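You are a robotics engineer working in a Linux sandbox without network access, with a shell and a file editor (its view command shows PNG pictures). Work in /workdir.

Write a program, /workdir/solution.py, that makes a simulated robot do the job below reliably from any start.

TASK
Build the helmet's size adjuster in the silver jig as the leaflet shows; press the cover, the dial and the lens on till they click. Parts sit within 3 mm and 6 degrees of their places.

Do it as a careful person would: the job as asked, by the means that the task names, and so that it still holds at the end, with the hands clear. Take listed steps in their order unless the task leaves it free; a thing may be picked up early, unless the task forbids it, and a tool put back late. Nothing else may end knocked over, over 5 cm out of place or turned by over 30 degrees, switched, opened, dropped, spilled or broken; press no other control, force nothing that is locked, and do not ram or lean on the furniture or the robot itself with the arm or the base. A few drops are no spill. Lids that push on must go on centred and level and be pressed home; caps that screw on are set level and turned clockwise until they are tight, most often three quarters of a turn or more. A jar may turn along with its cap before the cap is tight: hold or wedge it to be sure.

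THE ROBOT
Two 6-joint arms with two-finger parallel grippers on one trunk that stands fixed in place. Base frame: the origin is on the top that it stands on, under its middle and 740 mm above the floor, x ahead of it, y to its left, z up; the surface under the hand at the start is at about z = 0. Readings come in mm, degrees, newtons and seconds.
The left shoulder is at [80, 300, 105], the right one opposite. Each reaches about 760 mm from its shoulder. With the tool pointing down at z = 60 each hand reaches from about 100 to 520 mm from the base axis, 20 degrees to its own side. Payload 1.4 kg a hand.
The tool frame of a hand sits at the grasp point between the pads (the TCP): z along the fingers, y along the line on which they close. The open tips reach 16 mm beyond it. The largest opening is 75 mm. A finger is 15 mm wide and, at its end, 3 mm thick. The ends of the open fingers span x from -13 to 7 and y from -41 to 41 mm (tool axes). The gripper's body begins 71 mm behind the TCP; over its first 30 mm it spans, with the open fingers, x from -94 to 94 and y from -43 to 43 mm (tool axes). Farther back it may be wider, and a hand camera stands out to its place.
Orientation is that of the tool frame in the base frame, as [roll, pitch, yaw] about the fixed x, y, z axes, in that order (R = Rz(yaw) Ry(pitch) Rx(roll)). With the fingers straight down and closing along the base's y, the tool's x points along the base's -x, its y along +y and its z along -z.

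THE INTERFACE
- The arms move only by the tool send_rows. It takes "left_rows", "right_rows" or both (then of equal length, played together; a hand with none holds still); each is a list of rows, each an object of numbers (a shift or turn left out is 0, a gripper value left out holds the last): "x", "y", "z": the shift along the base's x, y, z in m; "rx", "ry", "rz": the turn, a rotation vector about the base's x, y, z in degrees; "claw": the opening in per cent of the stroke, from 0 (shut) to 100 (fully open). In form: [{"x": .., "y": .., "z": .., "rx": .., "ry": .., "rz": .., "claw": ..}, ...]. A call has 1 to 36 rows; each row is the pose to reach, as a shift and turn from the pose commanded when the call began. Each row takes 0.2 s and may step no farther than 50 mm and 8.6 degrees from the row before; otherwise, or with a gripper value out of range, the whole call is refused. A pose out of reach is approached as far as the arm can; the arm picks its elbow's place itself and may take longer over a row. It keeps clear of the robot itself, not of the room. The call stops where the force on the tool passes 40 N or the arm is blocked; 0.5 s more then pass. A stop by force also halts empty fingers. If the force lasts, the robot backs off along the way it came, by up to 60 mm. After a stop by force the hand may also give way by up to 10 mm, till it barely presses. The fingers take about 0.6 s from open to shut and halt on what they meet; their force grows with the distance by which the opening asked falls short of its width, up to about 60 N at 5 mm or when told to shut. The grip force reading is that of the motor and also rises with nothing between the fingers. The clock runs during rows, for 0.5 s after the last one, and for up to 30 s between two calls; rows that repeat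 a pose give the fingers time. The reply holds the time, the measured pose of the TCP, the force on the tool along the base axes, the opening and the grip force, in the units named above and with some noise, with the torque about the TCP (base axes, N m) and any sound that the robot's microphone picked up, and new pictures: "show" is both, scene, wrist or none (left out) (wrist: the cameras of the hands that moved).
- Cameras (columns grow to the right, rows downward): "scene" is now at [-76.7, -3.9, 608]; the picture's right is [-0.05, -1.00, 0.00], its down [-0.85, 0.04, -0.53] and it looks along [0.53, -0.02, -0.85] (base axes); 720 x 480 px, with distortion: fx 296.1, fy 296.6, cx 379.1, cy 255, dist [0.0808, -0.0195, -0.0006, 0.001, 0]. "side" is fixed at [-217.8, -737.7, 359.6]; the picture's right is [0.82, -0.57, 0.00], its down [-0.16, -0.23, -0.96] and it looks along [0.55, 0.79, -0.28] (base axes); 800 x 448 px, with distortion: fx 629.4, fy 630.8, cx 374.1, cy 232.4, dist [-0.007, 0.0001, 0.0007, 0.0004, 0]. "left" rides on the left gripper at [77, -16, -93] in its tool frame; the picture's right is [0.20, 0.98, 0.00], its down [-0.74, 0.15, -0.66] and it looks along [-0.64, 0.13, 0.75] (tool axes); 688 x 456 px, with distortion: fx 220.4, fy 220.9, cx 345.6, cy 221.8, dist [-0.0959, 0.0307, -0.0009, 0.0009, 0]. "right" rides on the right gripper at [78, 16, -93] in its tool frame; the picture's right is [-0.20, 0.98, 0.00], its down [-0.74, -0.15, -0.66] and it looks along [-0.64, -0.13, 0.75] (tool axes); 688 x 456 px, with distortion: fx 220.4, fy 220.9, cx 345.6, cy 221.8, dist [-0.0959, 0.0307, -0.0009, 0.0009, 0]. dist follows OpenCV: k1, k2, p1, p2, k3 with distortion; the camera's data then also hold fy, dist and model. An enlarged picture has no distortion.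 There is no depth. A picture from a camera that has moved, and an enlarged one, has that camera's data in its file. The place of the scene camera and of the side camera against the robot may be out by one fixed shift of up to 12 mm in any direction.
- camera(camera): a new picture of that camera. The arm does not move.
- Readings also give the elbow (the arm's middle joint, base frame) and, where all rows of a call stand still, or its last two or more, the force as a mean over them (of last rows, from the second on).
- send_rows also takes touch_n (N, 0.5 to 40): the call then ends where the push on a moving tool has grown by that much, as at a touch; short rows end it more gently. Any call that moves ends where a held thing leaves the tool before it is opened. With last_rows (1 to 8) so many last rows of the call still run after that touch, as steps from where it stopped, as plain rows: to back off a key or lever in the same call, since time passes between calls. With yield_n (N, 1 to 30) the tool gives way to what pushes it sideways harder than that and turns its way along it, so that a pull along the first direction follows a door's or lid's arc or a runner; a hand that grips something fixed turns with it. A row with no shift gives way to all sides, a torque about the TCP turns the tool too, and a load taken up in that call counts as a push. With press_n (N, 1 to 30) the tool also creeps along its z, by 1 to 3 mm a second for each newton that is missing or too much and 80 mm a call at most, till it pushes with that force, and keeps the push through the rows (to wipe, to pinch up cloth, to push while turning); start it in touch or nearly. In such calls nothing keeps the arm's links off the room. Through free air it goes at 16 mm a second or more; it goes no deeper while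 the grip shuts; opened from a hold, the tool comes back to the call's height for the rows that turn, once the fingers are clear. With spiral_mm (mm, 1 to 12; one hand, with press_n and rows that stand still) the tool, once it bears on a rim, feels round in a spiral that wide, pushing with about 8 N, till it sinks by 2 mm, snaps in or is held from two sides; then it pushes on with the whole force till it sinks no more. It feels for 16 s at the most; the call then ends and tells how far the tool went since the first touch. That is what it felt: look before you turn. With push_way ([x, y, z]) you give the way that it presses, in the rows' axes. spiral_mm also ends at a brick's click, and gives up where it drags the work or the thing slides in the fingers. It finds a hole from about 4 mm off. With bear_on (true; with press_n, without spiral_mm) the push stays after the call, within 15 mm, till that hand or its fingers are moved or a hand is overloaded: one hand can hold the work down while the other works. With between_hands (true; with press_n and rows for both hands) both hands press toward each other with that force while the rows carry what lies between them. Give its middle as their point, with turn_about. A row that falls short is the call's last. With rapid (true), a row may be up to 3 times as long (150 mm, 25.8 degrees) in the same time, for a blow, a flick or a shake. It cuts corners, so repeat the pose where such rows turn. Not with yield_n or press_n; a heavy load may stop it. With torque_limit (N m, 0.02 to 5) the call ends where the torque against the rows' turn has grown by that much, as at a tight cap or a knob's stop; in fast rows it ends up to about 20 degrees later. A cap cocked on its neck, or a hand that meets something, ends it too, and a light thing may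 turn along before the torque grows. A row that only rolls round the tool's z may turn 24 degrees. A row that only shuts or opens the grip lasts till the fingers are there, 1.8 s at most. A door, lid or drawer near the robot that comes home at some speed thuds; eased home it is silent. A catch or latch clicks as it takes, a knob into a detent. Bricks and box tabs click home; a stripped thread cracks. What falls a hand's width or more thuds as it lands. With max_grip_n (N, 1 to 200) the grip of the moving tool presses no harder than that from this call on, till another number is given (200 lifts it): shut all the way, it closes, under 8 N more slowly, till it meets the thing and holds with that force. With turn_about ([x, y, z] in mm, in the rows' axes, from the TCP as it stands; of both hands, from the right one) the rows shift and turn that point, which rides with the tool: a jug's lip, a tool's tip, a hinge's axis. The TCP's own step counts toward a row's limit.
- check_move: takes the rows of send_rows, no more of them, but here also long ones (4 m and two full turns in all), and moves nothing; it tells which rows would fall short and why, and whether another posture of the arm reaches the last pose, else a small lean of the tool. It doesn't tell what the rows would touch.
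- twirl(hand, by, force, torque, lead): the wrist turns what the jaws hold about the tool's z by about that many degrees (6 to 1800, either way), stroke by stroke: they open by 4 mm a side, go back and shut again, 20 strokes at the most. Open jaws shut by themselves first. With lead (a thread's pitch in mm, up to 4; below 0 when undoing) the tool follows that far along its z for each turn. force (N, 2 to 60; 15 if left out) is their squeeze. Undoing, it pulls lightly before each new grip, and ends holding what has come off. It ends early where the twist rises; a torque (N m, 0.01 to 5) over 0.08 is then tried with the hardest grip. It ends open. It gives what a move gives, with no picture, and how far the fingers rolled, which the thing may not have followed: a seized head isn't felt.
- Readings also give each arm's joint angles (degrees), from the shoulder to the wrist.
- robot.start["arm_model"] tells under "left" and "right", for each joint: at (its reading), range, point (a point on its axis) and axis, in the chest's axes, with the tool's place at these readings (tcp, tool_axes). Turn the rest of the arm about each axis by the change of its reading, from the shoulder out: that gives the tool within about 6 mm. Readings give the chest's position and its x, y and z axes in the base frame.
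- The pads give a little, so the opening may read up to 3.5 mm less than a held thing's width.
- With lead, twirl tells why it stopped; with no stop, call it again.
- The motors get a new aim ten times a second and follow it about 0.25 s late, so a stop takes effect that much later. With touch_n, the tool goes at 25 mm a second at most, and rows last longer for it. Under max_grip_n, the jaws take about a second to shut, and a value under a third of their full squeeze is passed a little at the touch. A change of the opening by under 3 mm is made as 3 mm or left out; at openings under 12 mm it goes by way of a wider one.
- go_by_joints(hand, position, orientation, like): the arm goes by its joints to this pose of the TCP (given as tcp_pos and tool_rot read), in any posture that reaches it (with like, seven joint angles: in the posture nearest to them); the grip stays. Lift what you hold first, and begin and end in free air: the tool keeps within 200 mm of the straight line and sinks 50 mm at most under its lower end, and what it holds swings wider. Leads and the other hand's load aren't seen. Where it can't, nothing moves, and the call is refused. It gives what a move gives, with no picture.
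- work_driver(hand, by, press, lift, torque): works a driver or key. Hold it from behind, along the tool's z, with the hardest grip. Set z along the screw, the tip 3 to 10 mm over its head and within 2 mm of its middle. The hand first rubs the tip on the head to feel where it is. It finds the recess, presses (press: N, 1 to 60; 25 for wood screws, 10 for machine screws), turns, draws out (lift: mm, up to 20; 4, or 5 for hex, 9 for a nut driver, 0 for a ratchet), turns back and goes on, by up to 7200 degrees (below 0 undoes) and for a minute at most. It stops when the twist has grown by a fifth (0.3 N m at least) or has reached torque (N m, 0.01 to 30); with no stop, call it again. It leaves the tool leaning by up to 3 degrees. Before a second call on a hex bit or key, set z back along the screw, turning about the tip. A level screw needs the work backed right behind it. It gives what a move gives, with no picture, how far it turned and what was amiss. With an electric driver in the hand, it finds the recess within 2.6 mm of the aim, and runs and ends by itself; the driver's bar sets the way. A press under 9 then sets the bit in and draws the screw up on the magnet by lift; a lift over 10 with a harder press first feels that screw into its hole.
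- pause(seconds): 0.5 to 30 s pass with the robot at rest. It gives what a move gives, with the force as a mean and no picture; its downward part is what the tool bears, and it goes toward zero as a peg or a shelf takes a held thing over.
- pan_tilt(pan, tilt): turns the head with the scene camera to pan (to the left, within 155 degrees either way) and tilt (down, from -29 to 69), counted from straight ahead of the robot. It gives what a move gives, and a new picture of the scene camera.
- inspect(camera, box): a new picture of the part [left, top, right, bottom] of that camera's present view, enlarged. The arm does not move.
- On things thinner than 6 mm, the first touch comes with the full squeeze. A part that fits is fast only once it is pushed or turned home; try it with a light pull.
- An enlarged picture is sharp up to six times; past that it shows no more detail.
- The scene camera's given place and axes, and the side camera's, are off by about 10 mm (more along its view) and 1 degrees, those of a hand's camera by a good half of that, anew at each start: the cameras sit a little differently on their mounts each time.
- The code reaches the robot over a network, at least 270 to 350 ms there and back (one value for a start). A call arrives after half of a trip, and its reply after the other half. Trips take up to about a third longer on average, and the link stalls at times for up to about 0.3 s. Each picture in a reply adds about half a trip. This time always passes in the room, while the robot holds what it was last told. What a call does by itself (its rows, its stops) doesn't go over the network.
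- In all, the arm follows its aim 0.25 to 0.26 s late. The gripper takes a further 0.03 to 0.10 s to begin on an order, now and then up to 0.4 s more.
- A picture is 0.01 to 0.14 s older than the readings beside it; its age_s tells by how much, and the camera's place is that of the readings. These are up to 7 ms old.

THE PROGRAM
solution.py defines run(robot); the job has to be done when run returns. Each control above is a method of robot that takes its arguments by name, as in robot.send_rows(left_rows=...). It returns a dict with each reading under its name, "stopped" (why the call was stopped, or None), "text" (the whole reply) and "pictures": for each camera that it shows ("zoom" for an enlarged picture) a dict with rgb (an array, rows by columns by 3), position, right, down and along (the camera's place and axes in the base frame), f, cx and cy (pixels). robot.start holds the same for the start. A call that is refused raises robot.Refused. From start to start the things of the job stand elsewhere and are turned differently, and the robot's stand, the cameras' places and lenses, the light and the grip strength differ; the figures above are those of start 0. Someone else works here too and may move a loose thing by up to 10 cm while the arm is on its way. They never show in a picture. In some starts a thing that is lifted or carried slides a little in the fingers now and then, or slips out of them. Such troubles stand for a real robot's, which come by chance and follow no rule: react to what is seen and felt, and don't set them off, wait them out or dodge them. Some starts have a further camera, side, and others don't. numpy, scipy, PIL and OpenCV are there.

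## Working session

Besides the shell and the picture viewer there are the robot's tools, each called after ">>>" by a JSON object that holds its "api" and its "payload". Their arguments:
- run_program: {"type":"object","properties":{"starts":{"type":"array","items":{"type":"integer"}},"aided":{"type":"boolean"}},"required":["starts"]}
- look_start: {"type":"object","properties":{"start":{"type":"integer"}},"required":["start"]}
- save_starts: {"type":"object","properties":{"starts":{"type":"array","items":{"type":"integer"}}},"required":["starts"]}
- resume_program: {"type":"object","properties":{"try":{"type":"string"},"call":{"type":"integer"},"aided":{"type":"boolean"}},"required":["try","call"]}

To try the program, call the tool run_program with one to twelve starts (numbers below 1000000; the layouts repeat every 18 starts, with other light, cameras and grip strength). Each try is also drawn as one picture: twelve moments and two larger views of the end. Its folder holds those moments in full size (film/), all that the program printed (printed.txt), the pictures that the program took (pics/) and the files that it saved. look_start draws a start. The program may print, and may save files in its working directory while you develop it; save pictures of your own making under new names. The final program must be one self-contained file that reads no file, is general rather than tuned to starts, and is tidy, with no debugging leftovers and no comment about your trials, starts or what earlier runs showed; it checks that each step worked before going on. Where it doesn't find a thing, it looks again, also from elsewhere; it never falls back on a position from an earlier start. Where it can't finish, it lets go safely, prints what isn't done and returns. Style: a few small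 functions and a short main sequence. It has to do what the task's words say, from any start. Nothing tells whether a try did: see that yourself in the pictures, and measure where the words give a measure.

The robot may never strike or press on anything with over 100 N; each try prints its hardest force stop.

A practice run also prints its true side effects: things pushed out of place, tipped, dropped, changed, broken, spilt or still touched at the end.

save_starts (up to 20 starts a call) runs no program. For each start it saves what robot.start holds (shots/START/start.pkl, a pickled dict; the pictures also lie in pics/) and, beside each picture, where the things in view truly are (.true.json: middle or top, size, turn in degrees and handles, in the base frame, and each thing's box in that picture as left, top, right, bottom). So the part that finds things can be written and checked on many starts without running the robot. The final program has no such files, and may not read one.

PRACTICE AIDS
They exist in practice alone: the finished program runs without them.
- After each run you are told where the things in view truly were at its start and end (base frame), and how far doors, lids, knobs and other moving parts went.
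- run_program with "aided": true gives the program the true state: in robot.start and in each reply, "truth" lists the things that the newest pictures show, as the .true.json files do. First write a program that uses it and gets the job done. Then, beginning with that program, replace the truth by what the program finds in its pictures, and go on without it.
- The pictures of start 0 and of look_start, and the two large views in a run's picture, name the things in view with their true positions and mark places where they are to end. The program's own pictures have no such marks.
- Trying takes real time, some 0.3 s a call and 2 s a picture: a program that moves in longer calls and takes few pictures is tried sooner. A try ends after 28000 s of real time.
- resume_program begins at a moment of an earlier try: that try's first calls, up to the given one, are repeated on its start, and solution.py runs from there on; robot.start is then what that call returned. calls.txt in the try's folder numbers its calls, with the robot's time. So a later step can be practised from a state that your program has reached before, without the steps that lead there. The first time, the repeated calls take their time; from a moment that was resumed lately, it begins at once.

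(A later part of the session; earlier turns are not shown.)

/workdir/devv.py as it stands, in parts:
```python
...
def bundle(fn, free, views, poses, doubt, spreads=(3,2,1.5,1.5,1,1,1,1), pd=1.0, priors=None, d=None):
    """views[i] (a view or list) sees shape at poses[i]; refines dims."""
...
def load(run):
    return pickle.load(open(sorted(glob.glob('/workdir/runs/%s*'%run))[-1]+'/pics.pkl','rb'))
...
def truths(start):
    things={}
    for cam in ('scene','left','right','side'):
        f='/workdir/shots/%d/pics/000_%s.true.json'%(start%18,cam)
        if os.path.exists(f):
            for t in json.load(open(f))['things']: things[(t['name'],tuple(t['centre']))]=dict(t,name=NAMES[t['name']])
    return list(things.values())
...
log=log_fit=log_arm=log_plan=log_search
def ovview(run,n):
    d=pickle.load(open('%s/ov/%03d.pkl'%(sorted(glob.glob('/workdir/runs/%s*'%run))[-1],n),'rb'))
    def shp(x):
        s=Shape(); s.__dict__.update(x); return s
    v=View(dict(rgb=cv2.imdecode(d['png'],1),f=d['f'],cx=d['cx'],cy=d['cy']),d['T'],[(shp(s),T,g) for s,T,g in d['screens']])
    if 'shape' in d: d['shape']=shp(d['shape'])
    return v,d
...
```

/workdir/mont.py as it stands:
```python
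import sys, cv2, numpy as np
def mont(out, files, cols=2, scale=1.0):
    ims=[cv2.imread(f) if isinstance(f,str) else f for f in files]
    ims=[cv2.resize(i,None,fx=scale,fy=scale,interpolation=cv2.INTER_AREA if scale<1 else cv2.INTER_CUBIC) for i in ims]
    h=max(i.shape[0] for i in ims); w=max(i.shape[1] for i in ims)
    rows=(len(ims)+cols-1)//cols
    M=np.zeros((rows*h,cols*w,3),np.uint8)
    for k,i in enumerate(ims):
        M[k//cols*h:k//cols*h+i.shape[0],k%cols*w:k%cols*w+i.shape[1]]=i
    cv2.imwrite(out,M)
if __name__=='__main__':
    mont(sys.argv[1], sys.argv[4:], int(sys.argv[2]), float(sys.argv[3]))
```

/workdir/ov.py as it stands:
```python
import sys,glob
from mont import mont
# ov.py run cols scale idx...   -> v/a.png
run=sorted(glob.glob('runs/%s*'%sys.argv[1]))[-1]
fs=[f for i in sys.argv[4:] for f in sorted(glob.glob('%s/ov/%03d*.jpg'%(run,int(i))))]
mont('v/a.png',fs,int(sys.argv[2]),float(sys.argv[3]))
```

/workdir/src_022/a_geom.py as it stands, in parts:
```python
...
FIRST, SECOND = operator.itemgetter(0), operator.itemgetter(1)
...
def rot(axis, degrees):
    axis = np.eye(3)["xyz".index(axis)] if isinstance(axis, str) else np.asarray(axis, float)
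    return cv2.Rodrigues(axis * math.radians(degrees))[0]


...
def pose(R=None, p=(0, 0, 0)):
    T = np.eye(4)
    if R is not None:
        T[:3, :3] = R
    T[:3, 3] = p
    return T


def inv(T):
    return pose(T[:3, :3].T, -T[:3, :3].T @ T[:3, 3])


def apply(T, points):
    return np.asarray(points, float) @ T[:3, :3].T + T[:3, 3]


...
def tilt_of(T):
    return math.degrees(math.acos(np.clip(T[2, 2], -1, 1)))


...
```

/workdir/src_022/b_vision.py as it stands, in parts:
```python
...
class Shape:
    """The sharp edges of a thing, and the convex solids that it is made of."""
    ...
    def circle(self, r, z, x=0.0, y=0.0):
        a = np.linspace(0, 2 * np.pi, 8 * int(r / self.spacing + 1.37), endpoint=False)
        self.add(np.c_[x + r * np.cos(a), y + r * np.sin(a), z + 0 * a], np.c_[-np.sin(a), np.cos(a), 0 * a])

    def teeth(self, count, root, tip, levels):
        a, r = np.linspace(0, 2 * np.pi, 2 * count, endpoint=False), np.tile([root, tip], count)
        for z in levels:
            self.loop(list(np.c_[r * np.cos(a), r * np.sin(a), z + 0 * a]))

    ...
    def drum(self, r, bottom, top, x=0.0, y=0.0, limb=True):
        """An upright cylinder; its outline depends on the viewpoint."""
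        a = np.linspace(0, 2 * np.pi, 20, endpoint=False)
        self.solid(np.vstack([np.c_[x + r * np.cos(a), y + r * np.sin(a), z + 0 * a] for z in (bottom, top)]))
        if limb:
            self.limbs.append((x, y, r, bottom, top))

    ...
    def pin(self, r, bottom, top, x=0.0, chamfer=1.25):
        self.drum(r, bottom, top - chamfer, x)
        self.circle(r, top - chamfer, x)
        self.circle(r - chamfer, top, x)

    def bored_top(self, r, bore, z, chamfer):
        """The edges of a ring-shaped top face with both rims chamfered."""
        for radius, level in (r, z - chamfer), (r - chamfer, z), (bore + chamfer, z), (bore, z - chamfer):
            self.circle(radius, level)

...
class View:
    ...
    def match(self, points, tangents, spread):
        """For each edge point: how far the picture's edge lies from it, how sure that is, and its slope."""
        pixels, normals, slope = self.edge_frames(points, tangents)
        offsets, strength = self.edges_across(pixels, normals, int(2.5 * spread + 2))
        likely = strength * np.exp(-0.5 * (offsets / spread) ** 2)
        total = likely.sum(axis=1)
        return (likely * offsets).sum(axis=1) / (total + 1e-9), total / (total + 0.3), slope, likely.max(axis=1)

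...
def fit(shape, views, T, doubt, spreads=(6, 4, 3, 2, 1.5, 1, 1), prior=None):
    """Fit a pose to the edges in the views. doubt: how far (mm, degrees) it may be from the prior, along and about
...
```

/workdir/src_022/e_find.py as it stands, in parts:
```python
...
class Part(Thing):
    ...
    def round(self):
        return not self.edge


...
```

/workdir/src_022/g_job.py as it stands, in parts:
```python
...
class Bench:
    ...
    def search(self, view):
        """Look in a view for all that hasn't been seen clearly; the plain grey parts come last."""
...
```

View /workdir/v/a.png

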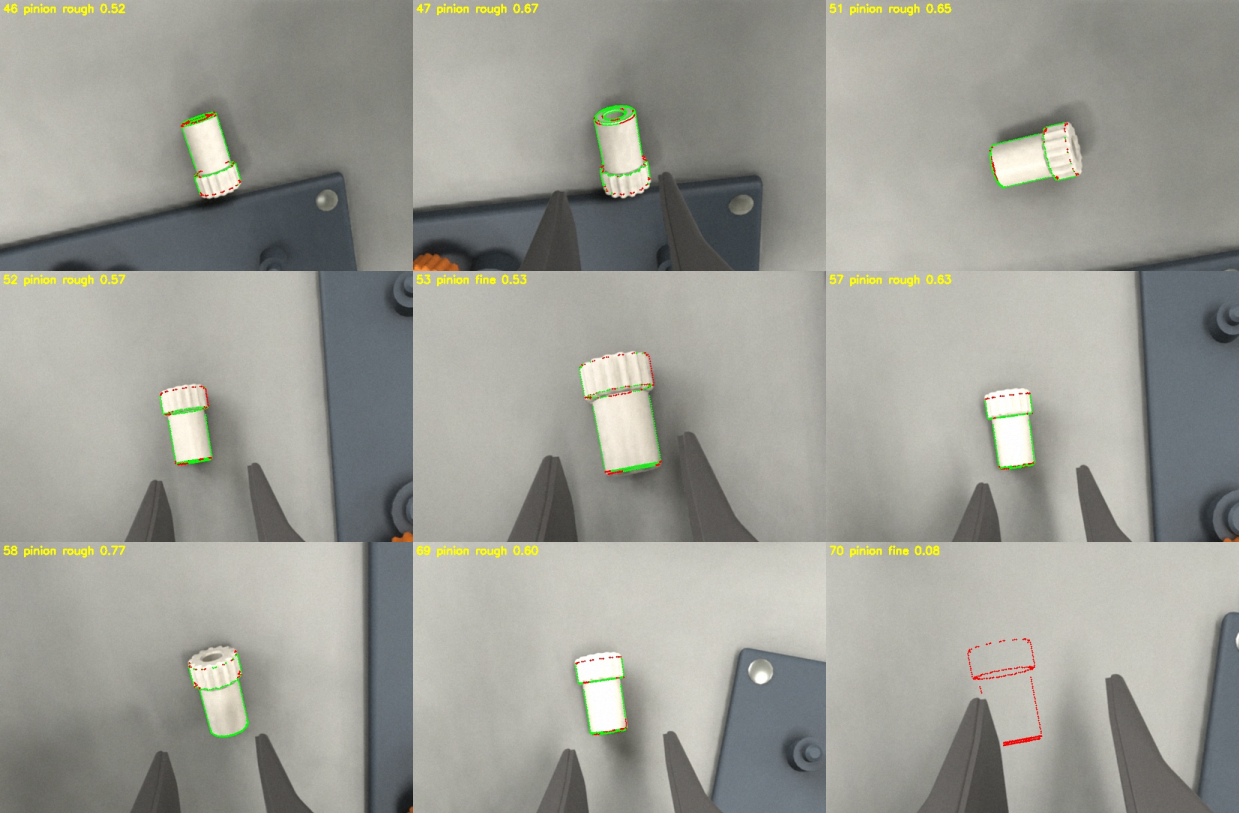

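```bash
cd /workdir && sed -e 's/  */ /g; s/\[ /[/g' runs/022_start83/trace.txt | awk '$1>=193 && $1<=208' | cut -c1-260; echo; sed -e 's/  */ /g; s/\[ /[/g' runs/022_start83/trace.txt | awk '$1>=405 && $1<=414' | cut -c1-260; ls runs/022_start83 runs/022_start83/film
```

```text
194 r 16 ask [3.3 -52.8 -57.6 25.2 34.9 -85.0] went [4.3 -53.5 -56.0 25.1 35.0 -84.9] at [291.4 -374.8 42.8] F [0.6, 0.6, 0.1] M [0.05, -0.02, -0.01] J [-38.7, 26.8, 0.0, 105.6, 76.2, 69.5, 42.9] op 22.4 
196 r 3 ask [-11.1 7.9 -19.2 5.8 0.7 -1.5] went [-12.1 8.6 -19.6 5.7 0.9 -1.8] at [279.3 -366.2 23.2] F [0.8, 0.3, 0.4] M [0.03, 0.02, 0.02] J [-40.7, 30.4, 0.0, 109.7, 73.7, 66.3, 40.5] op 22.4 
198 r 3 ask [-0.2 7.9 -10.2 1.9 5.5 1.4] went [1.3 1.5 2.4 1.4 4.7 0.6] at [280.6 -364.7 25.6] F [-1.0, -4.6, 9.4] M [-1.05, -0.32, -0.36] J [-39.5, 33.3, 0.0, 106.4, 77.8, 67.6, 42.3] op 22.0 
199 r 3 ask [0.0 0.0 6.6 0.0 0.0 0.0] went [0.1 0.0 0.5 0.0 0.1 0.1] at [280.7 -364.7 26.1] F [-1.0, -3.5, 4.7] M [-0.62, -0.16, -0.23] J [-39.5, 33.3, 0.0, 106.3, 77.9, 67.6, 42.4] op 22.2 
200 r 3 ask [0.0 0.0 3.3 0.0 0.0 0.0] went [0.2 0.2 0.3 0.0 0.0 0.0] at [280.9 -364.5 26.4] F [-1.4, -2.9, 4.1] M [-0.4, -0.16, -0.22] J [-39.5, 33.2, 0.0, 106.3, 78.0, 67.7, 42.4] op 22.2 
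201 r 3 ask [0.0 0.0 2.9 0.0 0.0 0.0] went [-0.4 0.7 0.7 0.1 0.1 0.1] at [280.5 -363.8 27.1] F [-1.3, -1.1, 1.7] M [-0.1, -0.06, -0.15] J [-39.4, 33.2, 0.0, 106.3, 78.2, 67.7, 42.4] op 22.4 
202 r 3 ask [0.0 0.0 0.0 0.0 0.0 0.0] went [-3.1 0.2 1.8 0.6 0.9 -0.2] at [277.4 -363.6 28.9] F [-1.9, -2.5, 4.0] M [-0.38, -0.1, -0.13] J [-39.7, 33.2, 0.0, 106.5, 79.1, 67.9, 42.3] op 30.2 
203 r 4 ask [7.7 -22.4 21.3 -0.1 0.1 -0.0] went [9.5 -16.7 17.3 0.1 -0.3 0.5] at [286.9 -380.3 46.2] F [-1.2, 1.3, 1.3] M [0.04, 0.0, -0.03] J [-40.7, 34.8, 0.0, 99.4, 85.0, 68.6, 40.8] op 30.4 
204 r 13 ask [-339.8 -134.5 73.3 -48.4 -0.6 -27.6] went [-339.0 -132.7 70.9 -48.3 -0.7 -27.3] at [-52.1 -513.0 117.1] F [0.4, -1.4, -0.1] M [-0.01, -0.03, 0.03] J [-117.6, -1.2, 0.0, 107.0, 69.9, 90.5, 1.3] op 30.4 

405 r 18 ask [319.7 203.2 -20.5 -0.7 0.1 120.2] went [314.3 200.8 -18.5 -1.5 -0.2 119.9] at [264.5 -316.0 97.8] F [3.3, 0.3, 1.3] M [-0.04, 0.02, -0.06] J [-3.3, -9.4, 0.0, 118.7, 65.7, 90.5, -3.8] op 74.7 
408 r 15 ask [-4.3 -53.6 -55.6 31.8 29.0 -80.2] went [-2.1 -51.4 -54.4 31.6 28.8 -79.2] at [262.4 -367.4 43.4] F [0.0, 0.9, 0.9] M [0.03, 0.0, 0.05] J [-43.1, 18.8, 0.0, 116.5, 70.2, 66.4, 33.6] op 22.6 
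410 r 3 ask [-10.8 5.0 -21.0 4.7 1.0 -1.0] went [-10.5 5.1 -21.8 4.6 1.3 -1.3] at [251.9 -362.3 21.6] F [-0.3, -0.3, -0.4] M [-0.02, 0.03, 0.01] J [-45.2, 23.5, 0.0, 119.6, 67.3, 64.6, 31.7] op 22.6 
412 r 2 ask [-1.7 7.8 -6.9 2.3 1.0 -0.5] went [-0.7 3.8 -2.6 1.4 0.5 -0.2] at [251.2 -358.5 19.0] F [0.5, 0.1, 1.1] M [-0.13, -0.05, -0.04] J [-45.1, 24.5, 0.0, 120.1, 67.2, 63.8, 31.6] op 22.6 
413 r 3 ask [0.0 0.0 0.0 0.0 0.0 0.0] went [-0.3 0.2 0.4 0.2 0.1 -0.0] at [250.9 -358.3 19.4] F [-0.4, -0.1, -0.3] M [0.01, 0.03, -0.03] J [-45.1, 24.5, 0.0, 120.1, 67.3, 63.8, 31.7] op 30.6 
414 r 4 ask [1.8 -22.1 22.8 -0.1 0.2 -0.0] went [3.4 -20.0 22.5 -0.1 -0.2 -0.3] at [254.3 -378.3 41.9] F [0.9, 1.9, 0.0] M [0.02, -0.01, 0.0] J [-47.5, 24.5, 0.0, 113.7, 74.4, 64.9, 29.6] op 30.6 
runs/022_start83:
calls.txt
film
film.png
log.txt
ov
pics
printed.txt
solution.py
trace.txt

runs/022_start83/film:
00_0s.png
01_57s.png
02_87s.png
03_123s.png
04_154s.png
05_215s.png
06_272s.png
07_385s.png
08_489s.png
09_677s.png
10_798s.png
11_886s.png
```

```bash
cd /workdir && awk '/== pinion/,0' runs/022_start119/log.txt | cut -c1-150 | sed -e 's/  */ /g; s/\[ /[/g' | grep -E "plan|grasp|TROUBLE|spot|rough|fine|!|scout|held" | head -70
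```

```text
 #43 scout pinion 1.1 (array([317.8, -332.1, 10.5]), 100)
 #44 pinion rough 0.60 [0.7 -0.6 -1.2 4.4 -1.7 -0.6] at [318.5 -332.7 9.3] tilt 102
 plan pinion right cost 194 tilt 96 lean 8 room 3.3 [-10.4 272.4 82.5 -4.7 6.9 15.0]
 #45 pinion rough 0.68 [-1.9 -0.8 -0.7 -6.8 6.4 -2.2] at [316.6 -333.5 8.5] tilt 95
 #46 pinion fine 0.61 [-1.0 1.7 -1.4 -1.1 0.5 0.0] at [315.6 -331.8 7.2] tilt 95
 grasp [-0.0 0.7 -0.5 0.2 0.4 0.1] F [0.0, -0.6, 0.1] open 22.2
 #47 pinion held 0.67 [4.4 1.6 0.5 0.7 -0.1 1.3] at [319.3 -329.9 31.3] tilt 95
 spot [280.0 -300.0 8.1] 50 96
 #48 scout pinion 1.5 (array([277.2, -301.5, 9.1]), 94)
 #49 pinion rough 0.68 [0.8 -0.6 -1.6 3.7 -7.1 0.2] at [278.0 -302.1 7.5] tilt 97
 plan pinion right cost 157 tilt 55 lean 43 room -4.3 [-38.9 276.4 4.3 27.8 34.2 -36.1]
 #50 pinion rough 0.53 [-6.1 -3.4 -3.9 6.2 -8.2 -3.3] at [271.9 -305.5 3.6] tilt 103
 #51 pinion fine 0.43 [-0.4 1.4 -0.4 2.8 -0.2 -0.6] at [271.5 -304.1 3.2] tilt 106
TROUBLE the pinion isn't where it was
 #53 scout pinion 1.0 (array([279.1, -300.9, 8.0]), 94)
 #54 pinion rough 0.71 [0.6 -0.6 -0.7 2.4 6.1 1.2] at [279.7 -301.5 7.4] tilt 96
 plan pinion right cost 177 tilt 55 lean 42 room -3.5 [-38.9 272.8 6.6 25.6 34.9 -36.0]
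 #55 pinion rough 0.55 [-7.4 -4.0 -2.8 7.4 9.8 -0.9] at [272.3 -305.5 4.5] tilt 104
 plan pinion right cost 225 tilt 96 lean 8 room -0.8 [-22.9 233.6 66.0 3.6 7.5 -65.1]
 #56 pinion rough 0.73 [2.9 2.2 0.1 -10.7 1.6 2.3] at [275.2 -303.3 4.6] tilt 94
 #57 pinion fine 0.68 [1.1 0.9 0.2 -0.6 -0.5 -0.1] at [276.3 -302.3 4.9] tilt 93
 grasp [0.7 0.0 -0.2 -0.3 -0.2 0.3] F [0.2, -0.9, 0.6] open 22.5
 #58 pinion held 0.56 [-0.2 -3.2 -3.0 -0.4 1.8 1.7] at [275.4 -305.9 26.2] tilt 93
 spot [250.0 -300.0 8.1] 173 96
 #59 scout pinion 2.1 (array([248.4, -296.6, 4.6]), 94)
 #60 pinion rough 0.73 [-0.3 -0.5 0.5 0.3 -6.7 -1.5] at [248.0 -297.1 5.1] tilt 93
 plan pinion right cost 108 tilt 55 lean 39 room 2.5 [-38.4 257.2 14.6 27.0 28.7 -33.4]
 #61 pinion rough 0.49 [-4.7 -2.6 -1.5 6.5 -6.2 -1.3] at [243.3 -299.7 3.6] tilt 99
 #62 pinion fine 0.43 [-0.4 0.2 -0.7 2.9 -3.4 -0.6] at [242.9 -299.4 2.9] tilt 101
TROUBLE the pinion isn't where it was
 #64 scout pinion 1.0 (array([250.1, -294.8, 8.5]), 93)
 #65 pinion rough 0.69 [0.7 -0.5 -1.1 1.6 6.7 1.5] at [250.8 -295.3 7.4] tilt 96
 plan pinion right cost 147 tilt 55 lean 41 room 0.6 [-33.8 282.7 10.1 34.5 23.7 -39.7]
 #66 pinion rough 0.56 [-6.6 -3.8 -0.2 11.7 -9.2 -6.3] at [244.2 -299.2 7.2] tilt 106
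 plan pinion right cost 219 tilt 96 lean 11 room 0.2 [-26.6 200.1 65.9 1.3 10.8 -57.8]
 #67 pinion rough 0.65 [2.3 0.9 -0.3 -7.7 -9.4 1.7] at [246.5 -298.3 6.8] tilt 97
 #68 pinion fine 0.68 [1.0 0.6 -1.1 -2.7 -0.0 0.1] at [247.5 -297.7 5.7] tilt 94
 grasp [-0.8 0.4 -0.7 -0.2 0.6 0.2] F [-2.4, 1.0, 1.0] open 22.4
 #69 pinion held 0.66 [-1.3 -0.2 1.3 1.6 -3.0 0.6] at [250.7 -299.7 33.4] tilt 95
 spot [280.0 -330.0 8.5] 28 97
 #70 scout pinion 0.9 (array([283.0, -329.1, 6.6]), 89)
 #71 pinion rough 0.52 [2.3 -32.7 -10.5 -7.3 7.7 178.2] at [285.3 -361.9 -4.0] tilt 93
 #72 pinion rough 0.63 [3.1 0.1 0.3 0.1 3.4 1.0] at [283.2 -329.5 6.3] tilt 97
 plan pinion right cost 148 tilt 55 lean 42 room -3.1 [-40.6 306.4 5.2 33.5 27.4 -43.8]
 #73 pinion rough 0.58 [-5.9 -2.2 0.1 7.5 -10.0 -6.5] at [277.3 -331.7 6.4] tilt 105
 #74 pinion fine 0.49 [-0.9 0.8 -1.7 1.9 0.3 0.1] at [276.4 -330.9 4.7] tilt 107
 grasp [6.8 -14.2 22.1 -1.3 -3.0 -1.4] F [-2.9, -5.9, 25.8] open 22.0
TROUBLE the fingers don't get round the pinion
 #76 scout pinion 0.8 (array([285.4, -329.3, 4.0]), 85)
 #77 pinion rough 0.49 [5.6 -35.1 -18.2 13.2 -21.3 -178.1] at [291.0 -364.4 -14.1] tilt 98
 #78 pinion rough 0.43 [-7.7 -9.6 0.1 -0.9 11.6 -0.0] at [286.2 -329.8 3.0] tilt 84
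 #79 scout pinion 1.1 (array([284.1, -351.2, 0.2]), 88)
 #80 pinion rough 0.68 [-1.1 26.7 7.1 -10.6 -8.6 179.3] at [283.0 -324.5 7.3] tilt 94
 #81 scout pinion 0.6 (array([478.7, -309.1, 6.3]), 106)
 #82 pinion rough 0.68 [-7.2 14.1 26.3 -3.3 -19.7 6.6] at [471.5 -295.0 32.7] tilt 126
 #83 scout pinion 1.0 (array([330.0, -443.3, -0.7]), 0)
 #84 pinion rough 0.31 [13.3 -0.2 -9.9 1.4 -12.0 -7.9] at [343.3 -443.5 -10.6] tilt 12
 #85 scout pinion 0.3 None
 #86 scout pinion 0.4 (array([261.0, -99.9, 27.6]), 112)
 #87 scout pinion 0.4 (array([465.5, -272.4, 4.8]), 88)
 #88 scout pinion 0.5 (array([33.8, -312.7, 8.9]), 104)
 #89 scout pinion 0.5 (array([74.8, -267.3, 14.7]), 98)
 #90 scout pinion 0.3 None
 #91 scout pinion 0.3 None
 #92 scout pinion 0.5 (array([44.1, 262.9, 8.5]), 83)
 #93 scout pinion 0.3 None
 #94 scout pinion 0.4 (array([454.2, 106.0, 10.7]), 106)
 #95 scout pinion 0.3 None
 #96 scout pinion 0.3 None
 #97 scout pinion 0.3 None
```

```bash
cd /workdir && python ov.py 022_start119 3 0.6 51 62 71 72 74 76 77 78 80; awk '/== pinion/,0' runs/022_start119/log.txt | cut -c1-150 | sed -e 's/  */ /g; s/\[ /[/g' | grep -E "TROUBLE|rough|scout pinion [1-9]" | sed -n '30,70p'
```

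```text
 #84 pinion rough 0.31 [13.3 -0.2 -9.9 1.4 -12.0 -7.9] at [343.3 -443.5 -10.6] tilt 12
TROUBLE the pinion isn't to be seen
 #100 pinion rough 0.32 [24.1 0.8 -19.0 12.7 2.5 3.4] at [492.1 -302.3 -6.1] tilt 111
 #101 pinion rough 0.48 [-9.0 14.4 3.1 -15.2 -8.5 -178.6] at [283.1 -330.1 6.0] tilt 87
 #103 pinion rough 0.37 [3.9 -2.8 -4.9 2.1 3.8 3.7] at [288.0 -353.4 -4.4] tilt 84
 #116 pinion rough 0.66 [6.4 -41.7 -0.3 22.1 42.2 172.1] at [467.4 90.3 11.8] tilt 106
TROUBLE the pinion isn't to be seen
 #123 pinion rough 0.51 [-9.0 -9.9 2.1 -0.0 -7.7 2.5] at [285.1 -330.3 5.3] tilt 87
TROUBLE the pinion isn't to be seen
 #143 pinion rough 0.43 [44.9 26.3 10.4 -2.9 -15.1 -3.6] at [492.5 -276.4 14.4] tilt 48
 #144 pinion rough 0.39 [-3.5 -13.7 -11.8 -0.9 3.5 0.2] at [290.4 -333.9 -8.9] tilt 85
TROUBLE the pinion isn't to be seen
 #164 pinion rough 0.47 [-8.7 -9.4 1.8 1.2 -4.5 2.6] at [285.2 -329.6 4.7] tilt 88
 #168 pinion rough 0.32 [17.0 -4.1 -14.3 -2.7 -11.1 6.1] at [337.6 -444.1 -4.8] tilt 12
TROUBLE the pinion isn't to be seen
 #185 pinion rough 0.28 [12.2 -5.6 -30.2 0.7 13.1 2.1] at [312.5 -347.5 -26.9] tilt 67
TROUBLE the pinion isn't to be seen
 #205 pinion rough 0.26 [11.2 -4.8 -27.9 8.3 7.3 -0.2] at [311.4 -346.7 -24.5] tilt 68
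TROUBLE the pinion isn't to be seen
 #229 pinion rough 0.67 [-7.9 14.8 28.8 0.5 -23.3 9.0] at [472.8 -294.5 32.1] tilt 126
TROUBLE the pinion isn't to be seen
```

View /workdir/v/a.png

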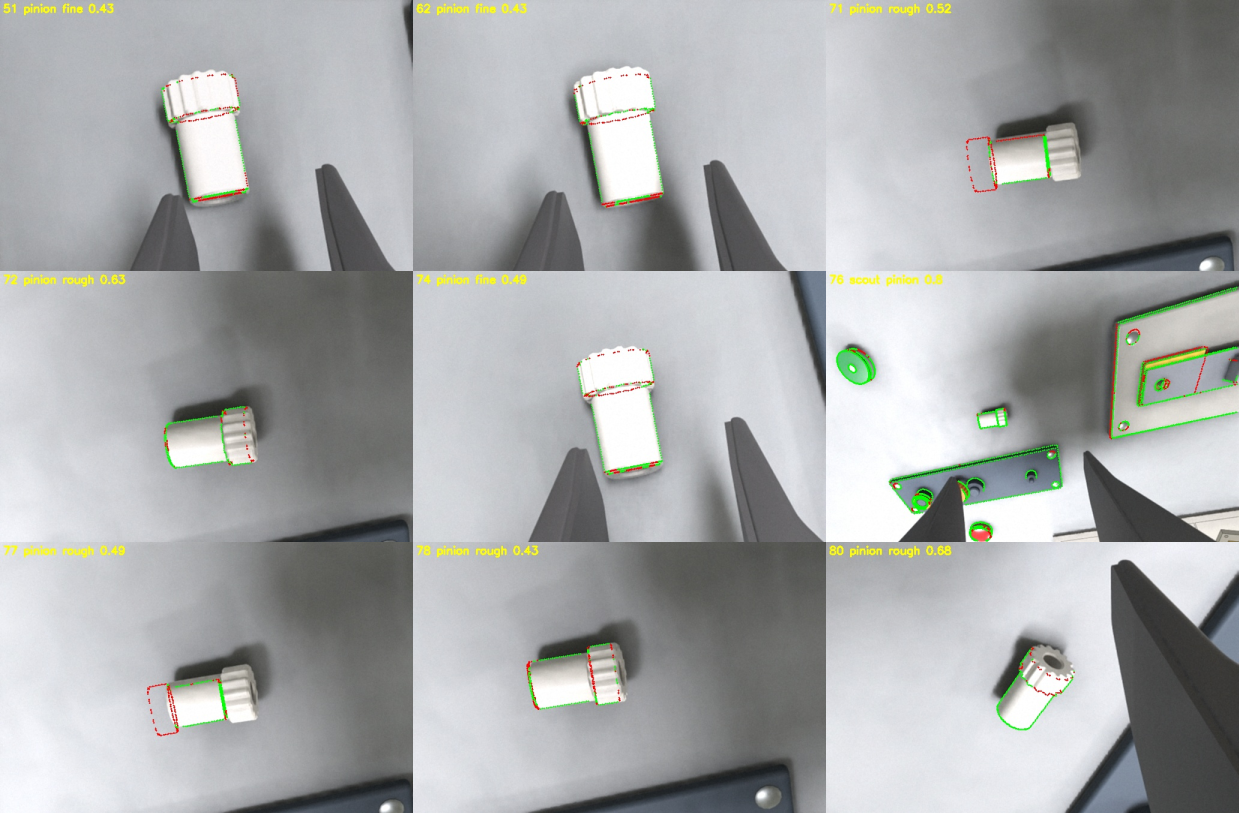

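```bash
cd /workdir && cat devv.py | head -80; cat > t33.py <<'E'
from devv import *
import glob
ims=[]
for run,n in [('022_start119',51),('022_start119',74),('022_start119',80),('022_start119',46),('022_start83',53),('022_start83',59),('022_start83',75),('022_start83',48),('022_start83',49),('022_start83',76),('022_start83',60),('022_start119',72)]:
    d=pickle.load(open(glob.glob('runs/%s*/ov/%03d.pkl'%(run,n))[0],'rb'))
    rgb=cv2.imdecode(d['png'],1)
    c=apply(inv(d['T']),apply(d['seen'],[(0,0,12)]))[0]
    u=c[:2]/c[2]*d['f']+(d['cx'],d['cy']); r=17*d['f']/c[2]
    k=190/r
    M=np.array([[k,0,190-k*u[0]],[0,k,190-k*u[1]]])
    im=cv2.warpAffine(rgb[:,:,::-1],M,(380,380),flags=cv2.INTER_CUBIC)
    ims.append(im)
cv2.imwrite('v/a.png',np.vstack([np.hstack(ims[i:i+4]) for i in (0,4,8)]))
E
python t33.py
```

```text
import pickle,sys,time,inspect,glob,json,os
for _f in sorted(glob.glob('/workdir/src/[a-g]_*.py')): exec(compile(open(_f).read(),_f,'exec'))
from mont import mont
np.set_printoptions(precision=2, suppress=True, linewidth=200)
def campose(p):
    R=np.c_[p['right'], p['down'], p['along']]
    return pose(Rotation.from_matrix(R).as_matrix(), p['position'])
def readpose(r, side):
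    return pose(Rotation.from_euler("xyz", r[side + "_tool_rot"], degrees=True).as_matrix(), r[side + "_tcp_pos"])
def undist(p,f=None):
    if 'dist' not in p: return p
    K=np.array([[p['f'],0,p['cx']],[0,p['fy'],p['cy']],[0,0,1]])
    K2=K.copy(); K2[1,1]=K2[0,0]
    return dict(p,rgb=cv2.undistort(p['rgb'],K,np.array(p['dist']),None,K2))
def draw(view, items, scale=1, crop=None, gain=1, text=''):
    im=cv2.resize(np.clip(view.rgb[:,:,::-1].astype(np.float32)*gain,0,255).astype(np.uint8),None,fx=scale,fy=scale,interpolation=cv2.INTER_CUBIC)
    allp=[]
    for shape,T in items:
        p,t=view.visible(shape,T)
        if len(p)==0: continue
        px=view.project(apply(T,p))[0]
        best=view.match(apply(T,p),t@T[:3,:3].T,1.0)[3]
        allp.append(px)
        for u,b in zip(px,best):
            c=tuple(int(round(x)) for x in (u+.5)*scale-.5)
            cv2.circle(im,c,1 if scale>=1 else 0,(0,255,0) if b>.4 else (0,0,255),-1)
    if crop and allp:
        a=np.vstack(allp)*scale; lo=np.maximum(a.min(0)-crop,0).astype(int); hi=(a.max(0)+crop).astype(int)
        im=im[lo[1]:hi[1],lo[0]:hi[0]].copy()
    if text: cv2.putText(im,text,(5,20),0,.6,(0,255,255),2)
    return im
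def flat_dims(fn):
    d={}
    for k,p in inspect.signature(fn).parameters.items():
        if isinstance(p.default,tuple):
            for i,v in enumerate(p.default): d['%s.%d'%(k,i)]=v
        else: d[k]=p.default
    return d
def builder_of(fn):
    def b(d):
        kw={}
        for k,v in d.items():
            if '.' in k: kw[k.split('.')[0]]=kw.get(k.split('.')[0],())+(v,)
            else: kw[k]=v
        return fn(**kw)
    return b
def bundle(fn, free, views, poses, doubt, spreads=(3,2,1.5,1.5,1,1,1,1), pd=1.0, priors=None, d=None):
    """views[i] (a view or list) sees shape at poses[i]; refines dims."""
    builder=builder_of(fn); d=dict(flat_dims(fn),**(d or {})); d0=dict(d); poses=list(poses); priors=list(poses) if priors is None else priors; n=len(free)
    for sp in spreads:
      for it in range(2):
        s=builder(d); alt=[]
        for k in free:
            e=dict(d); e[k]+=1e-3; alt.append(builder(e))
        N=n+6*len(views); H=np.zeros((N,N)); b=np.zeros(N); sh=[]
        for j,k in enumerate(free): H[j,j]+=1/pd**2; b[j]+=(d0[k]-d[k])/pd**2
        for i,(vs,T) in enumerate(zip(views,poses)):
          sl=slice(n+6*i,n+6*i+6); S=np.diag(1/np.square(doubt,dtype=float)); H[sl,sl]+=S; b[sl]+=S@gap(T,priors[i])
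          for v in (vs if isinstance(vs,list) else [vs]):
            eye=apply(inv(T),v.T[:3,3]); P,Tn=s.outline(eye)
            keep=np.flatnonzero(v.contains(v.project(apply(T,P))[0]))
            for o,pl,g in [(s,T,-.08)]+v.screens:
                keep=keep[~o.hides(apply(inv(pl)@T,P[keep]),apply(inv(pl),v.T[:3,3]),g)]
            if len(keep)<5: sh.append(0); continue
            arms=P[keep]@T[:3,:3].T
            off,w,slope,best=v.match(arms+T[:3,3],Tn[keep]@T[:3,:3].T,sp); w=w/sp**2
            J=np.zeros((len(keep),n+6))
            for j,a in enumerate(alt):
                Q=a.outline(eye)[0]
                if Q.shape==P.shape: J[:,j]=(((Q-P)[keep]/1e-3@T[:3,:3].T)*slope).sum(1)
            J[:,n:]=np.c_[slope,np.radians(np.cross(arms,slope))]
            ix=np.r_[np.arange(n),np.arange(n+6*i,n+6*i+6)]
            H[np.ix_(ix,ix)]+=J.T@(J*w[:,None]); b[ix]+=J.T@(w*off); sh.append(best.mean())
        x=np.linalg.solve(H,b)
        for j,k in enumerate(free): d[k]+=x[j]
        poses=[moved(T,x[n+6*i:n+6*i+6]) for i,T in enumerate(poses)]
    sd=np.sqrt(np.diag(np.linalg.inv(H)))
    print('  '.join('%s=%.2f(%.2f)'%(k,d[k],sd[j]) for j,k in enumerate(free))); print('share',np.array(sh))
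    return d,poses
def load(run):
```

View /workdir/v/a.png

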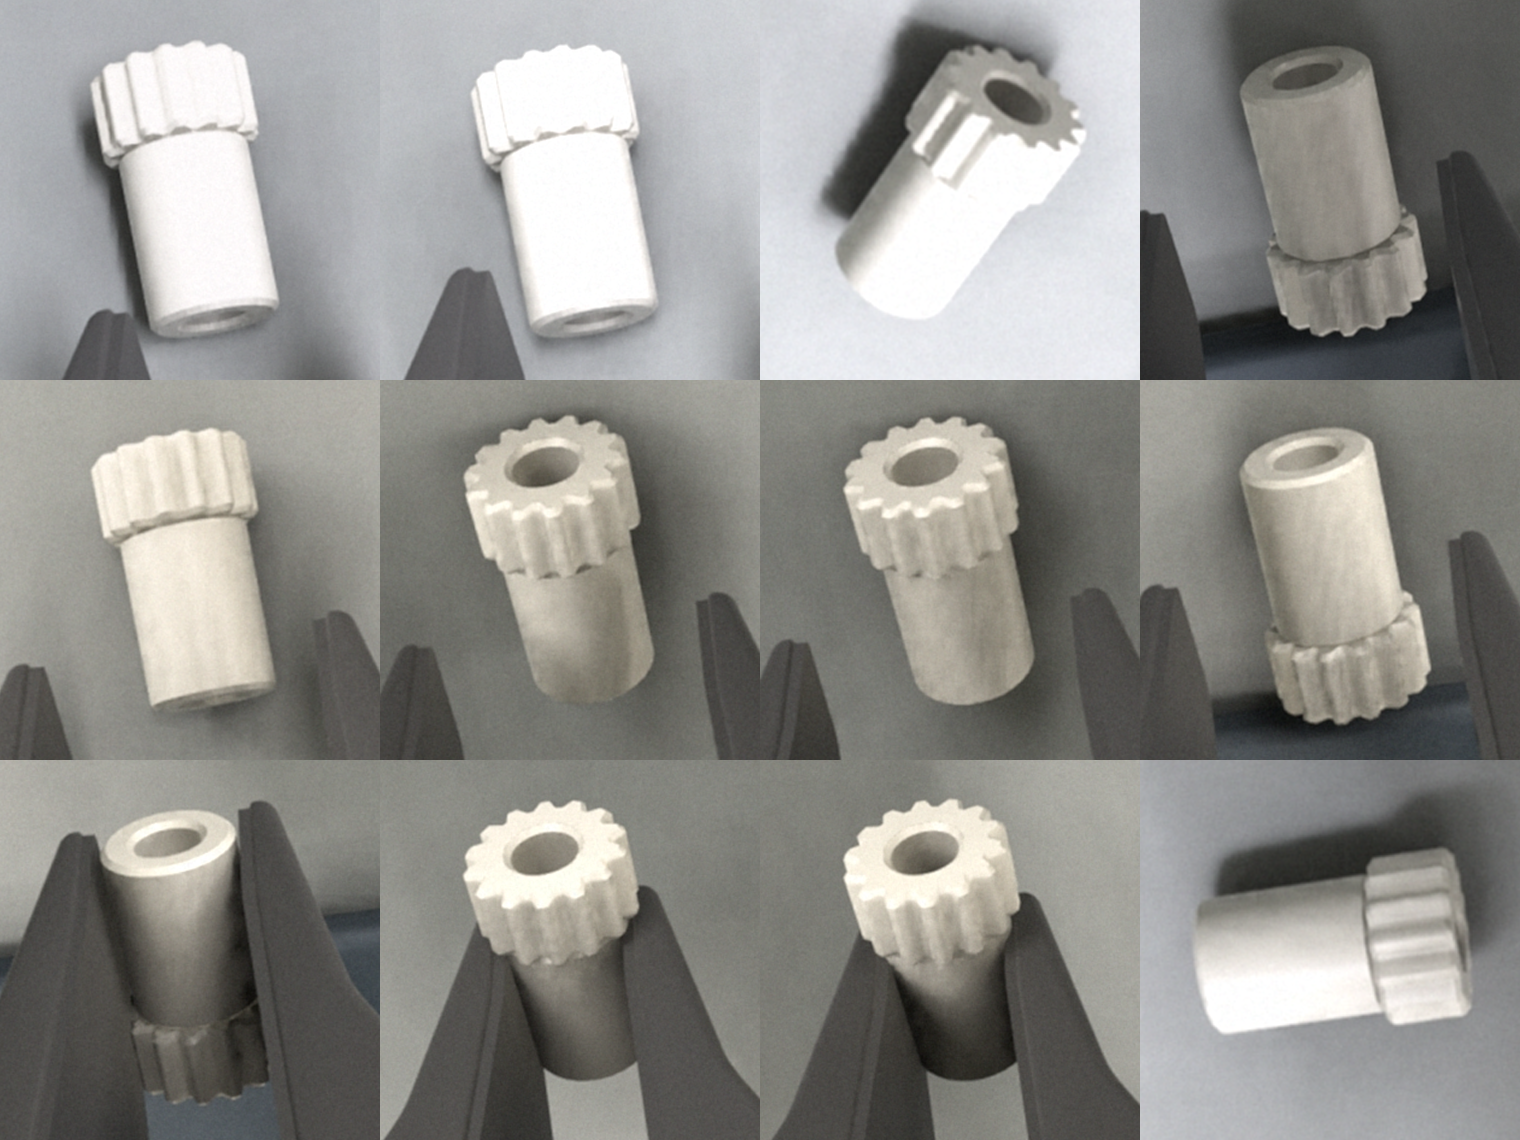

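```bash
cd /workdir && sed -n 80,140p devv.py; python - <<'E'
import json,glob
for s in (0,11,12):
  f=glob.glob('/workdir/shots/%d/pics/*scene*.true.json'%s)+glob.glob('/workdir/shots/%d/*scene*.true.json'%s)
  d=json.load(open(f[0]))
  d=d if isinstance(d,list) else list(d.values())[0]
  for t in d:
    if 'pinion' in str(t): print(t)
E
ls runs | tr '\n' ' '; cat stats.py
```

```text
def load(run):
    return pickle.load(open(sorted(glob.glob('/workdir/runs/%s*'%run))[-1]+'/pics.pkl','rb'))
def view_of(p):
    v=View(p,p['T'])
    if 'tool' in p: v.screens=[(finger_shape(p['opening']),p['tool'],.7)]
    return v
def rectify(v, T, xr, yr, s, z=0, gain=1):
    K = np.array([[v.f,0,v.centre[0]],[0,v.f,v.centre[1]],[0,0,1]])
    M = (inv(v.T) @ T)[:3]
    A = np.array([[1/s,0,xr[0]],[0,-1/s,yr[1]],[0,0,z],[0,0,1]])
    im = cv2.warpPerspective(np.clip(v.rgb[:,:,::-1]*float(gain),0,255).astype(np.uint8), K@M@A, (int((xr[1]-xr[0])*s), int((yr[1]-yr[0])*s)), flags=cv2.INTER_CUBIC|cv2.WARP_INVERSE_MAP)
    for x in range(int(xr[0]//10*10), int(xr[1])+1, 10):
        u=int((x-xr[0])*s); cv2.putText(im,str(x),(u-8,12),0,.35,(0,255,255),1)
        for y in range(int(yr[0]//10*10), int(yr[1])+1, 10):
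            cv2.circle(im,(u,int((yr[1]-y)*s)),1,(0,0,255),-1)
    for y in range(int(yr[0]//10*10), int(yr[1])+1, 10):
        cv2.putText(im,str(y),(2,int((yr[1]-y)*s)+4),0,.35,(0,255,255),1)
    return im
JIGXY={0:(340,-40),1:(340,10),12:(340,10),15:(340,10),2:(340,60),3:(340,60),5:(340,60),7:(340,60),4:(240,10),10:(240,10),6:(290,110),8:(340,-40),9:(340,-40),17:(340,-40),11:(290,-90),13:(240,-90),14:(340,-140),16:(290,10)}
NAMES={'adjuster housing':'housing','toothed band':'band','pinion':'pinion','ratchet ring':'ring','brass spacer':'spacer','lamp board':'board','adjuster cover':'cover','ribbed dial':'dial','lamp lens':'lens','leaflet':'leaflet'}
def truths(start):
    things={}
    for cam in ('scene','left','right','side'):
        f='/workdir/shots/%d/pics/000_%s.true.json'%(start%18,cam)
        if os.path.exists(f):
            for t in json.load(open(f))['things']: things[(t['name'],tuple(t['centre']))]=dict(t,name=NAMES[t['name']])
    return list(things.values())
def pano(k,tag='p'):
    p=pickle.load(open('/workdir/panos/%d%s.pkl'%(k,tag),'rb')); p['rgb']=p['rgb'].astype(np.float32)
    return View(p,p['T'])
def tpano(k,tag='p'):
    v=pano(k,tag); v.T=pickle.load(open('/workdir/panos/true.pkl','rb'))[k]; return v

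class FakeRobot:
    def __init__(s,k): s.start=pickle.load(open('/workdir/shots/%d/start.pkl'%k,'rb'))
def fakearm(k,side,tag='p'):
    a=Arm(FakeRobot(k),side)
    if tag=='p':
        T=a.tool([110*a.sign,280,200,0,0,0]); a.reply=dict(a.reply); a.reply[side+'_tcp_pos']=T[:3,3]; a.reply[side+'_tool_rot']=Rotation.from_matrix(T[:3,:3]).as_euler('xyz',degrees=True)
    return a
def log_search(*a): pass
log=log_fit=log_arm=log_plan=log_search
def ovview(run,n):
    d=pickle.load(open('%s/ov/%03d.pkl'%(sorted(glob.glob('/workdir/runs/%s*'%run))[-1],n),'rb'))
    def shp(x):
        s=Shape(); s.__dict__.update(x); return s
    v=View(dict(rgb=cv2.imdecode(d['png'],1),f=d['f'],cx=d['cx'],cy=d['cy']),d['T'],[(shp(s),T,g) for s,T,g in d['screens']])
    if 'shape' in d: d['shape']=shp(d['shape'])
    return v,d
def ovstate(run,n=None):
    folder=sorted(glob.glob('/workdir/runs/%s*'%run))[-1]
    f=sorted(glob.glob(folder+'/ov/state*.pkl'))[-1] if n is None else '%s/ov/state%04d.pkl'%(folder,n)
    st=pickle.load(open(f,'rb')); r=FakeRobot(0); r.start=pickle.load(open(folder+'/ov/start.pkl','rb')); r.pan_tilt=lambda **k:None
    b=Bench(r)
    for t in b.things: t.__dict__.update(st['things'][t.name])
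    for a,d in zip(b.arms,st['arms']): a.__dict__.update(d)
    b.__dict__.update(st['bench'])
    return b
002_start0 003_start12 004_start12 005_start12 006_start12 007_start12 008_start18 008_start19 008_start20 009_start21 009_start22 009_start23 009_start24 009_start25 009_start26 009_start27 009_start28 009_start29 009_start30 009_start31 009_start32 010_start33 010_start34 010_start35 011_start39 012_start39 013_start36 013_start38 013_start40 013_start47 014_start37 014_start41 014_start42 014_start43 014_start44 014_start45 014_start46 014_start49 014_start51 014_start52 014_start56 014_start65 015_start56 016_start12 017_start37 017_start48 017_start50 017_start52 017_start53 017_start54 017_start56 017_start57 017_start58 017_start62 017_start65 017_start83 018_start101 018_start119 018_start55 018_start59 018_start60 018_start61 018_start63 018_start64 018_start67 018_start68 018_start71 018_start83 019_start71 020_start55 021_start55 022_start101 022_start119 022_start59 022_start66 022_start69 022_start70 022_start72 022_start74 022_start75 022_start76 022_start80 022_start83 from devv import *
import re,collections
runs=['011_start39','013_start36','013_start38','013_start40','013_start47']
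def views(pat):
    for r in runs:
        for l in open('runs/%s/log.txt'%r):
            m=re.match(r'  #(\d+) (.*?) (\d\.\d\d) ',l)
            if m and re.search(pat,m.group(2)): yield r,int(m.group(1)),m.group(2),float(m.group(3))
if __name__=='__main__':
  ims=[]
  for name,sh in (('housing',housing_shape()),('band',band_shape()),('cover',cover_shape()),('jig',jig_shape())):
    S=np.zeros(len(sh.points)); N=S.copy(); key={tuple(p.round(3)):i for i,p in enumerate(sh.points)}
    for r,n,tag,share in views(name):
        if '38' in r and n>28: continue
        v,d=ovview(r,n); T=d['seen']; p,t=v.visible(d['shape'],T)
        best=v.match(apply(T,p),t@T[:3,:3].T,1.0)[3]
        for q,b in zip(p,best):
            i=key.get(tuple(q.round(3)))
            if i is not None: S[i]+=b; N[i]+=1
    G=collections.defaultdict(lambda:[0,0])
    for p,t,s,n in zip(sh.points,sh.tangents,S,N):
        a=np.abs(t).argmax(); k=('xyz'[a],)+tuple(round(abs(float(p[j])) if name!='band' or j else float(p[j]),1) for j in range(3) if j!=a) if np.abs(t).max()>.999 else ('o',round(abs(float(p[0]))/10)*10,round(float(p[2])))
        G[k][0]+=s; G[k][1]+=n
    print(name,'  '.join('%s:%.2f(%d)'%(' '.join(map(str,k)),s/n,n) for k,(s,n) in sorted(G.items()) if n>60))Traceback (most recent call last):
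  File "<stdin>", line 6, in <module>
TypeError: 'float' object is not iterable
```

```bash
cd /workdir && cat > t34.py <<'E'
from devv import *
import re
print([t for t in truths(11) if t['name']=='pinion'],[t for t in truths(12) if t['name']=='pinion'])
def allviews(pat,runs):
    for r in runs:
        for l in open(r+'/log.txt'):
            m=re.match(r'  #(\d+) (.*?) (\d\.\d\d) .*tilt (\d+)',l)
            if m and re.search(pat,m.group(2)): yield r[5:],int(m.group(1)),m.group(2),float(m.group(3)),int(m.group(4))
runs=sorted(glob.glob('runs/017*')+glob.glob('runs/018*')+glob.glob('runs/022*'))
L=list(allviews('pinion',runs))
lying=[x for x in L if x[4]>70 and x[2]!='pinion rough' and x[3]>.42]
up=[x for x in L if x[4]<20 and x[2]!='pinion rough']
print(len(lying),len(up))
pickle.dump(L,open('v/pin.pkl','wb'))
def pin2(r=5.8, bore=2.92, top=23.3, chamfer=0.5, root=5.96, tip=7.24, gear=(0.5, 7.45), foot=0.0):
    s = Shape(0.5)
    s.drum(6.6, gear[0]+0.1, 6.6, limb=False)
    s.drum(r, 9, top - chamfer - 0.1)
    s.bored_top(r, bore, top, chamfer)
    s.teeth(14, root, tip, gear)
    s.limbs.append((0, 0, tip - 0.12, *gear))
    s.circle(bore+chamfer,foot); s.circle(bore,foot+chamfer)
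    return s
if __name__=='__main__':
  for name,S in (('lying',lying[::2]),('up',[x for x in up if 'seated' not in x[2]][::6])):
    V=[ovview(r,n) for r,n,*_ in S]
    vs=[v for v,d in V]
    P=[max((fit(pin2(),[v],d['seen']@pose(rot('y',b)@rot('z',a)),(2,2,2,3,3,3)) for a in (0,9,17) for b in ((0,-6) if name=='lying' else (0,))),key=SECOND)[0] for v,d in V]
    d,P=bundle(pin2,['bore','chamfer','root','tip','gear.0','gear.1','r','foot'],vs,P,(3,3,3,4,4,4))
    print(name,np.array([x[3] for x in S])); print([x[4] for x in S]); print([round(tilt_of(T)) for T in P])
E
time python t34.py
```

```text
[{'name': 'pinion', 'centre': [313.0, -322.0, 7.0], 'size': [14.0, 14.0, 23.0], 'yaw': -85.0, 'tilt': 95, 'foot_top_z': [-4.0, 17.0], 'box': [445, 343, 465, 356]}] [{'name': 'pinion', 'centre': [231.0, -240.0, 12.0], 'size': [14.0, 14.0, 23.0], 'yaw': -160.0, 'tilt': 0, 'foot_top_z': [0.0, 23.0], 'box': [389, 328, 397, 343]}]
42 446
bore=2.84(0.01)  chamfer=0.52(0.00)  root=5.98(0.03)  tip=7.20(0.03)  gear.0=0.45(0.10)  gear.1=7.13(0.07)  r=5.82(0.03)  foot=-0.04(0.10)
share [0.71 0.76 0.55 0.67 0.59 0.67 0.67 0.77 0.6  0.67 0.42 0.66 0.66 0.52 0.69 0.7  0.75 0.55 0.61 0.69 0.6 ]
lying [0.64 0.62 0.53 0.51 0.58 0.68 0.69 0.74 0.53 0.61 0.43 0.56 0.68 0.49 0.69 0.71 0.8  0.53 0.56 0.71 0.56]
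[94, 100, 102, 94, 94, 95, 94, 94, 92, 95, 106, 93, 94, 107, 92, 93, 94, 102, 100, 94, 100]
[93, 96, 102, 100, 92, 94, 97, 93, 92, 94, 100, 97, 96, 107, 93, 96, 97, 102, 100, 97, 100]
bore=2.93(0.01)  chamfer=0.52(0.00)  root=5.97(0.03)  tip=7.35(0.04)  gear.0=1.28(0.11)  gear.1=7.37(0.08)  r=5.83(0.03)  foot=0.00(1.00)
share [0.69 0.72 0.75 0.67 0.8  0.68 0.75 0.68 0.7  0.76 0.76 0.72 0.69 0.75 0.76 0.73 0.74 0.8  0.74 0.66 0.76 0.65 0.7  0.74]
up [0.69 0.71 0.75 0.67 0.8  0.67 0.75 0.67 0.7  0.76 0.76 0.71 0.69 0.75 0.76 0.73 0.74 0.8  0.74 0.67 0.76 0.66 0.7  0.75]
[1, 0, 1, 1, 1, 0, 1, 1, 1, 1, 1, 1, 2, 0, 1, 0, 2, 0, 1, 0, 0, 1, 0, 1]
[1, 0, 1, 1, 1, 0, 1, 1, 1, 1, 1, 1, 2, 0, 1, 1, 2, 0, 1, 0, 1, 1, 0, 1]
real	0m19.334s
user	0m12.101s
sys	0m0.226s
```

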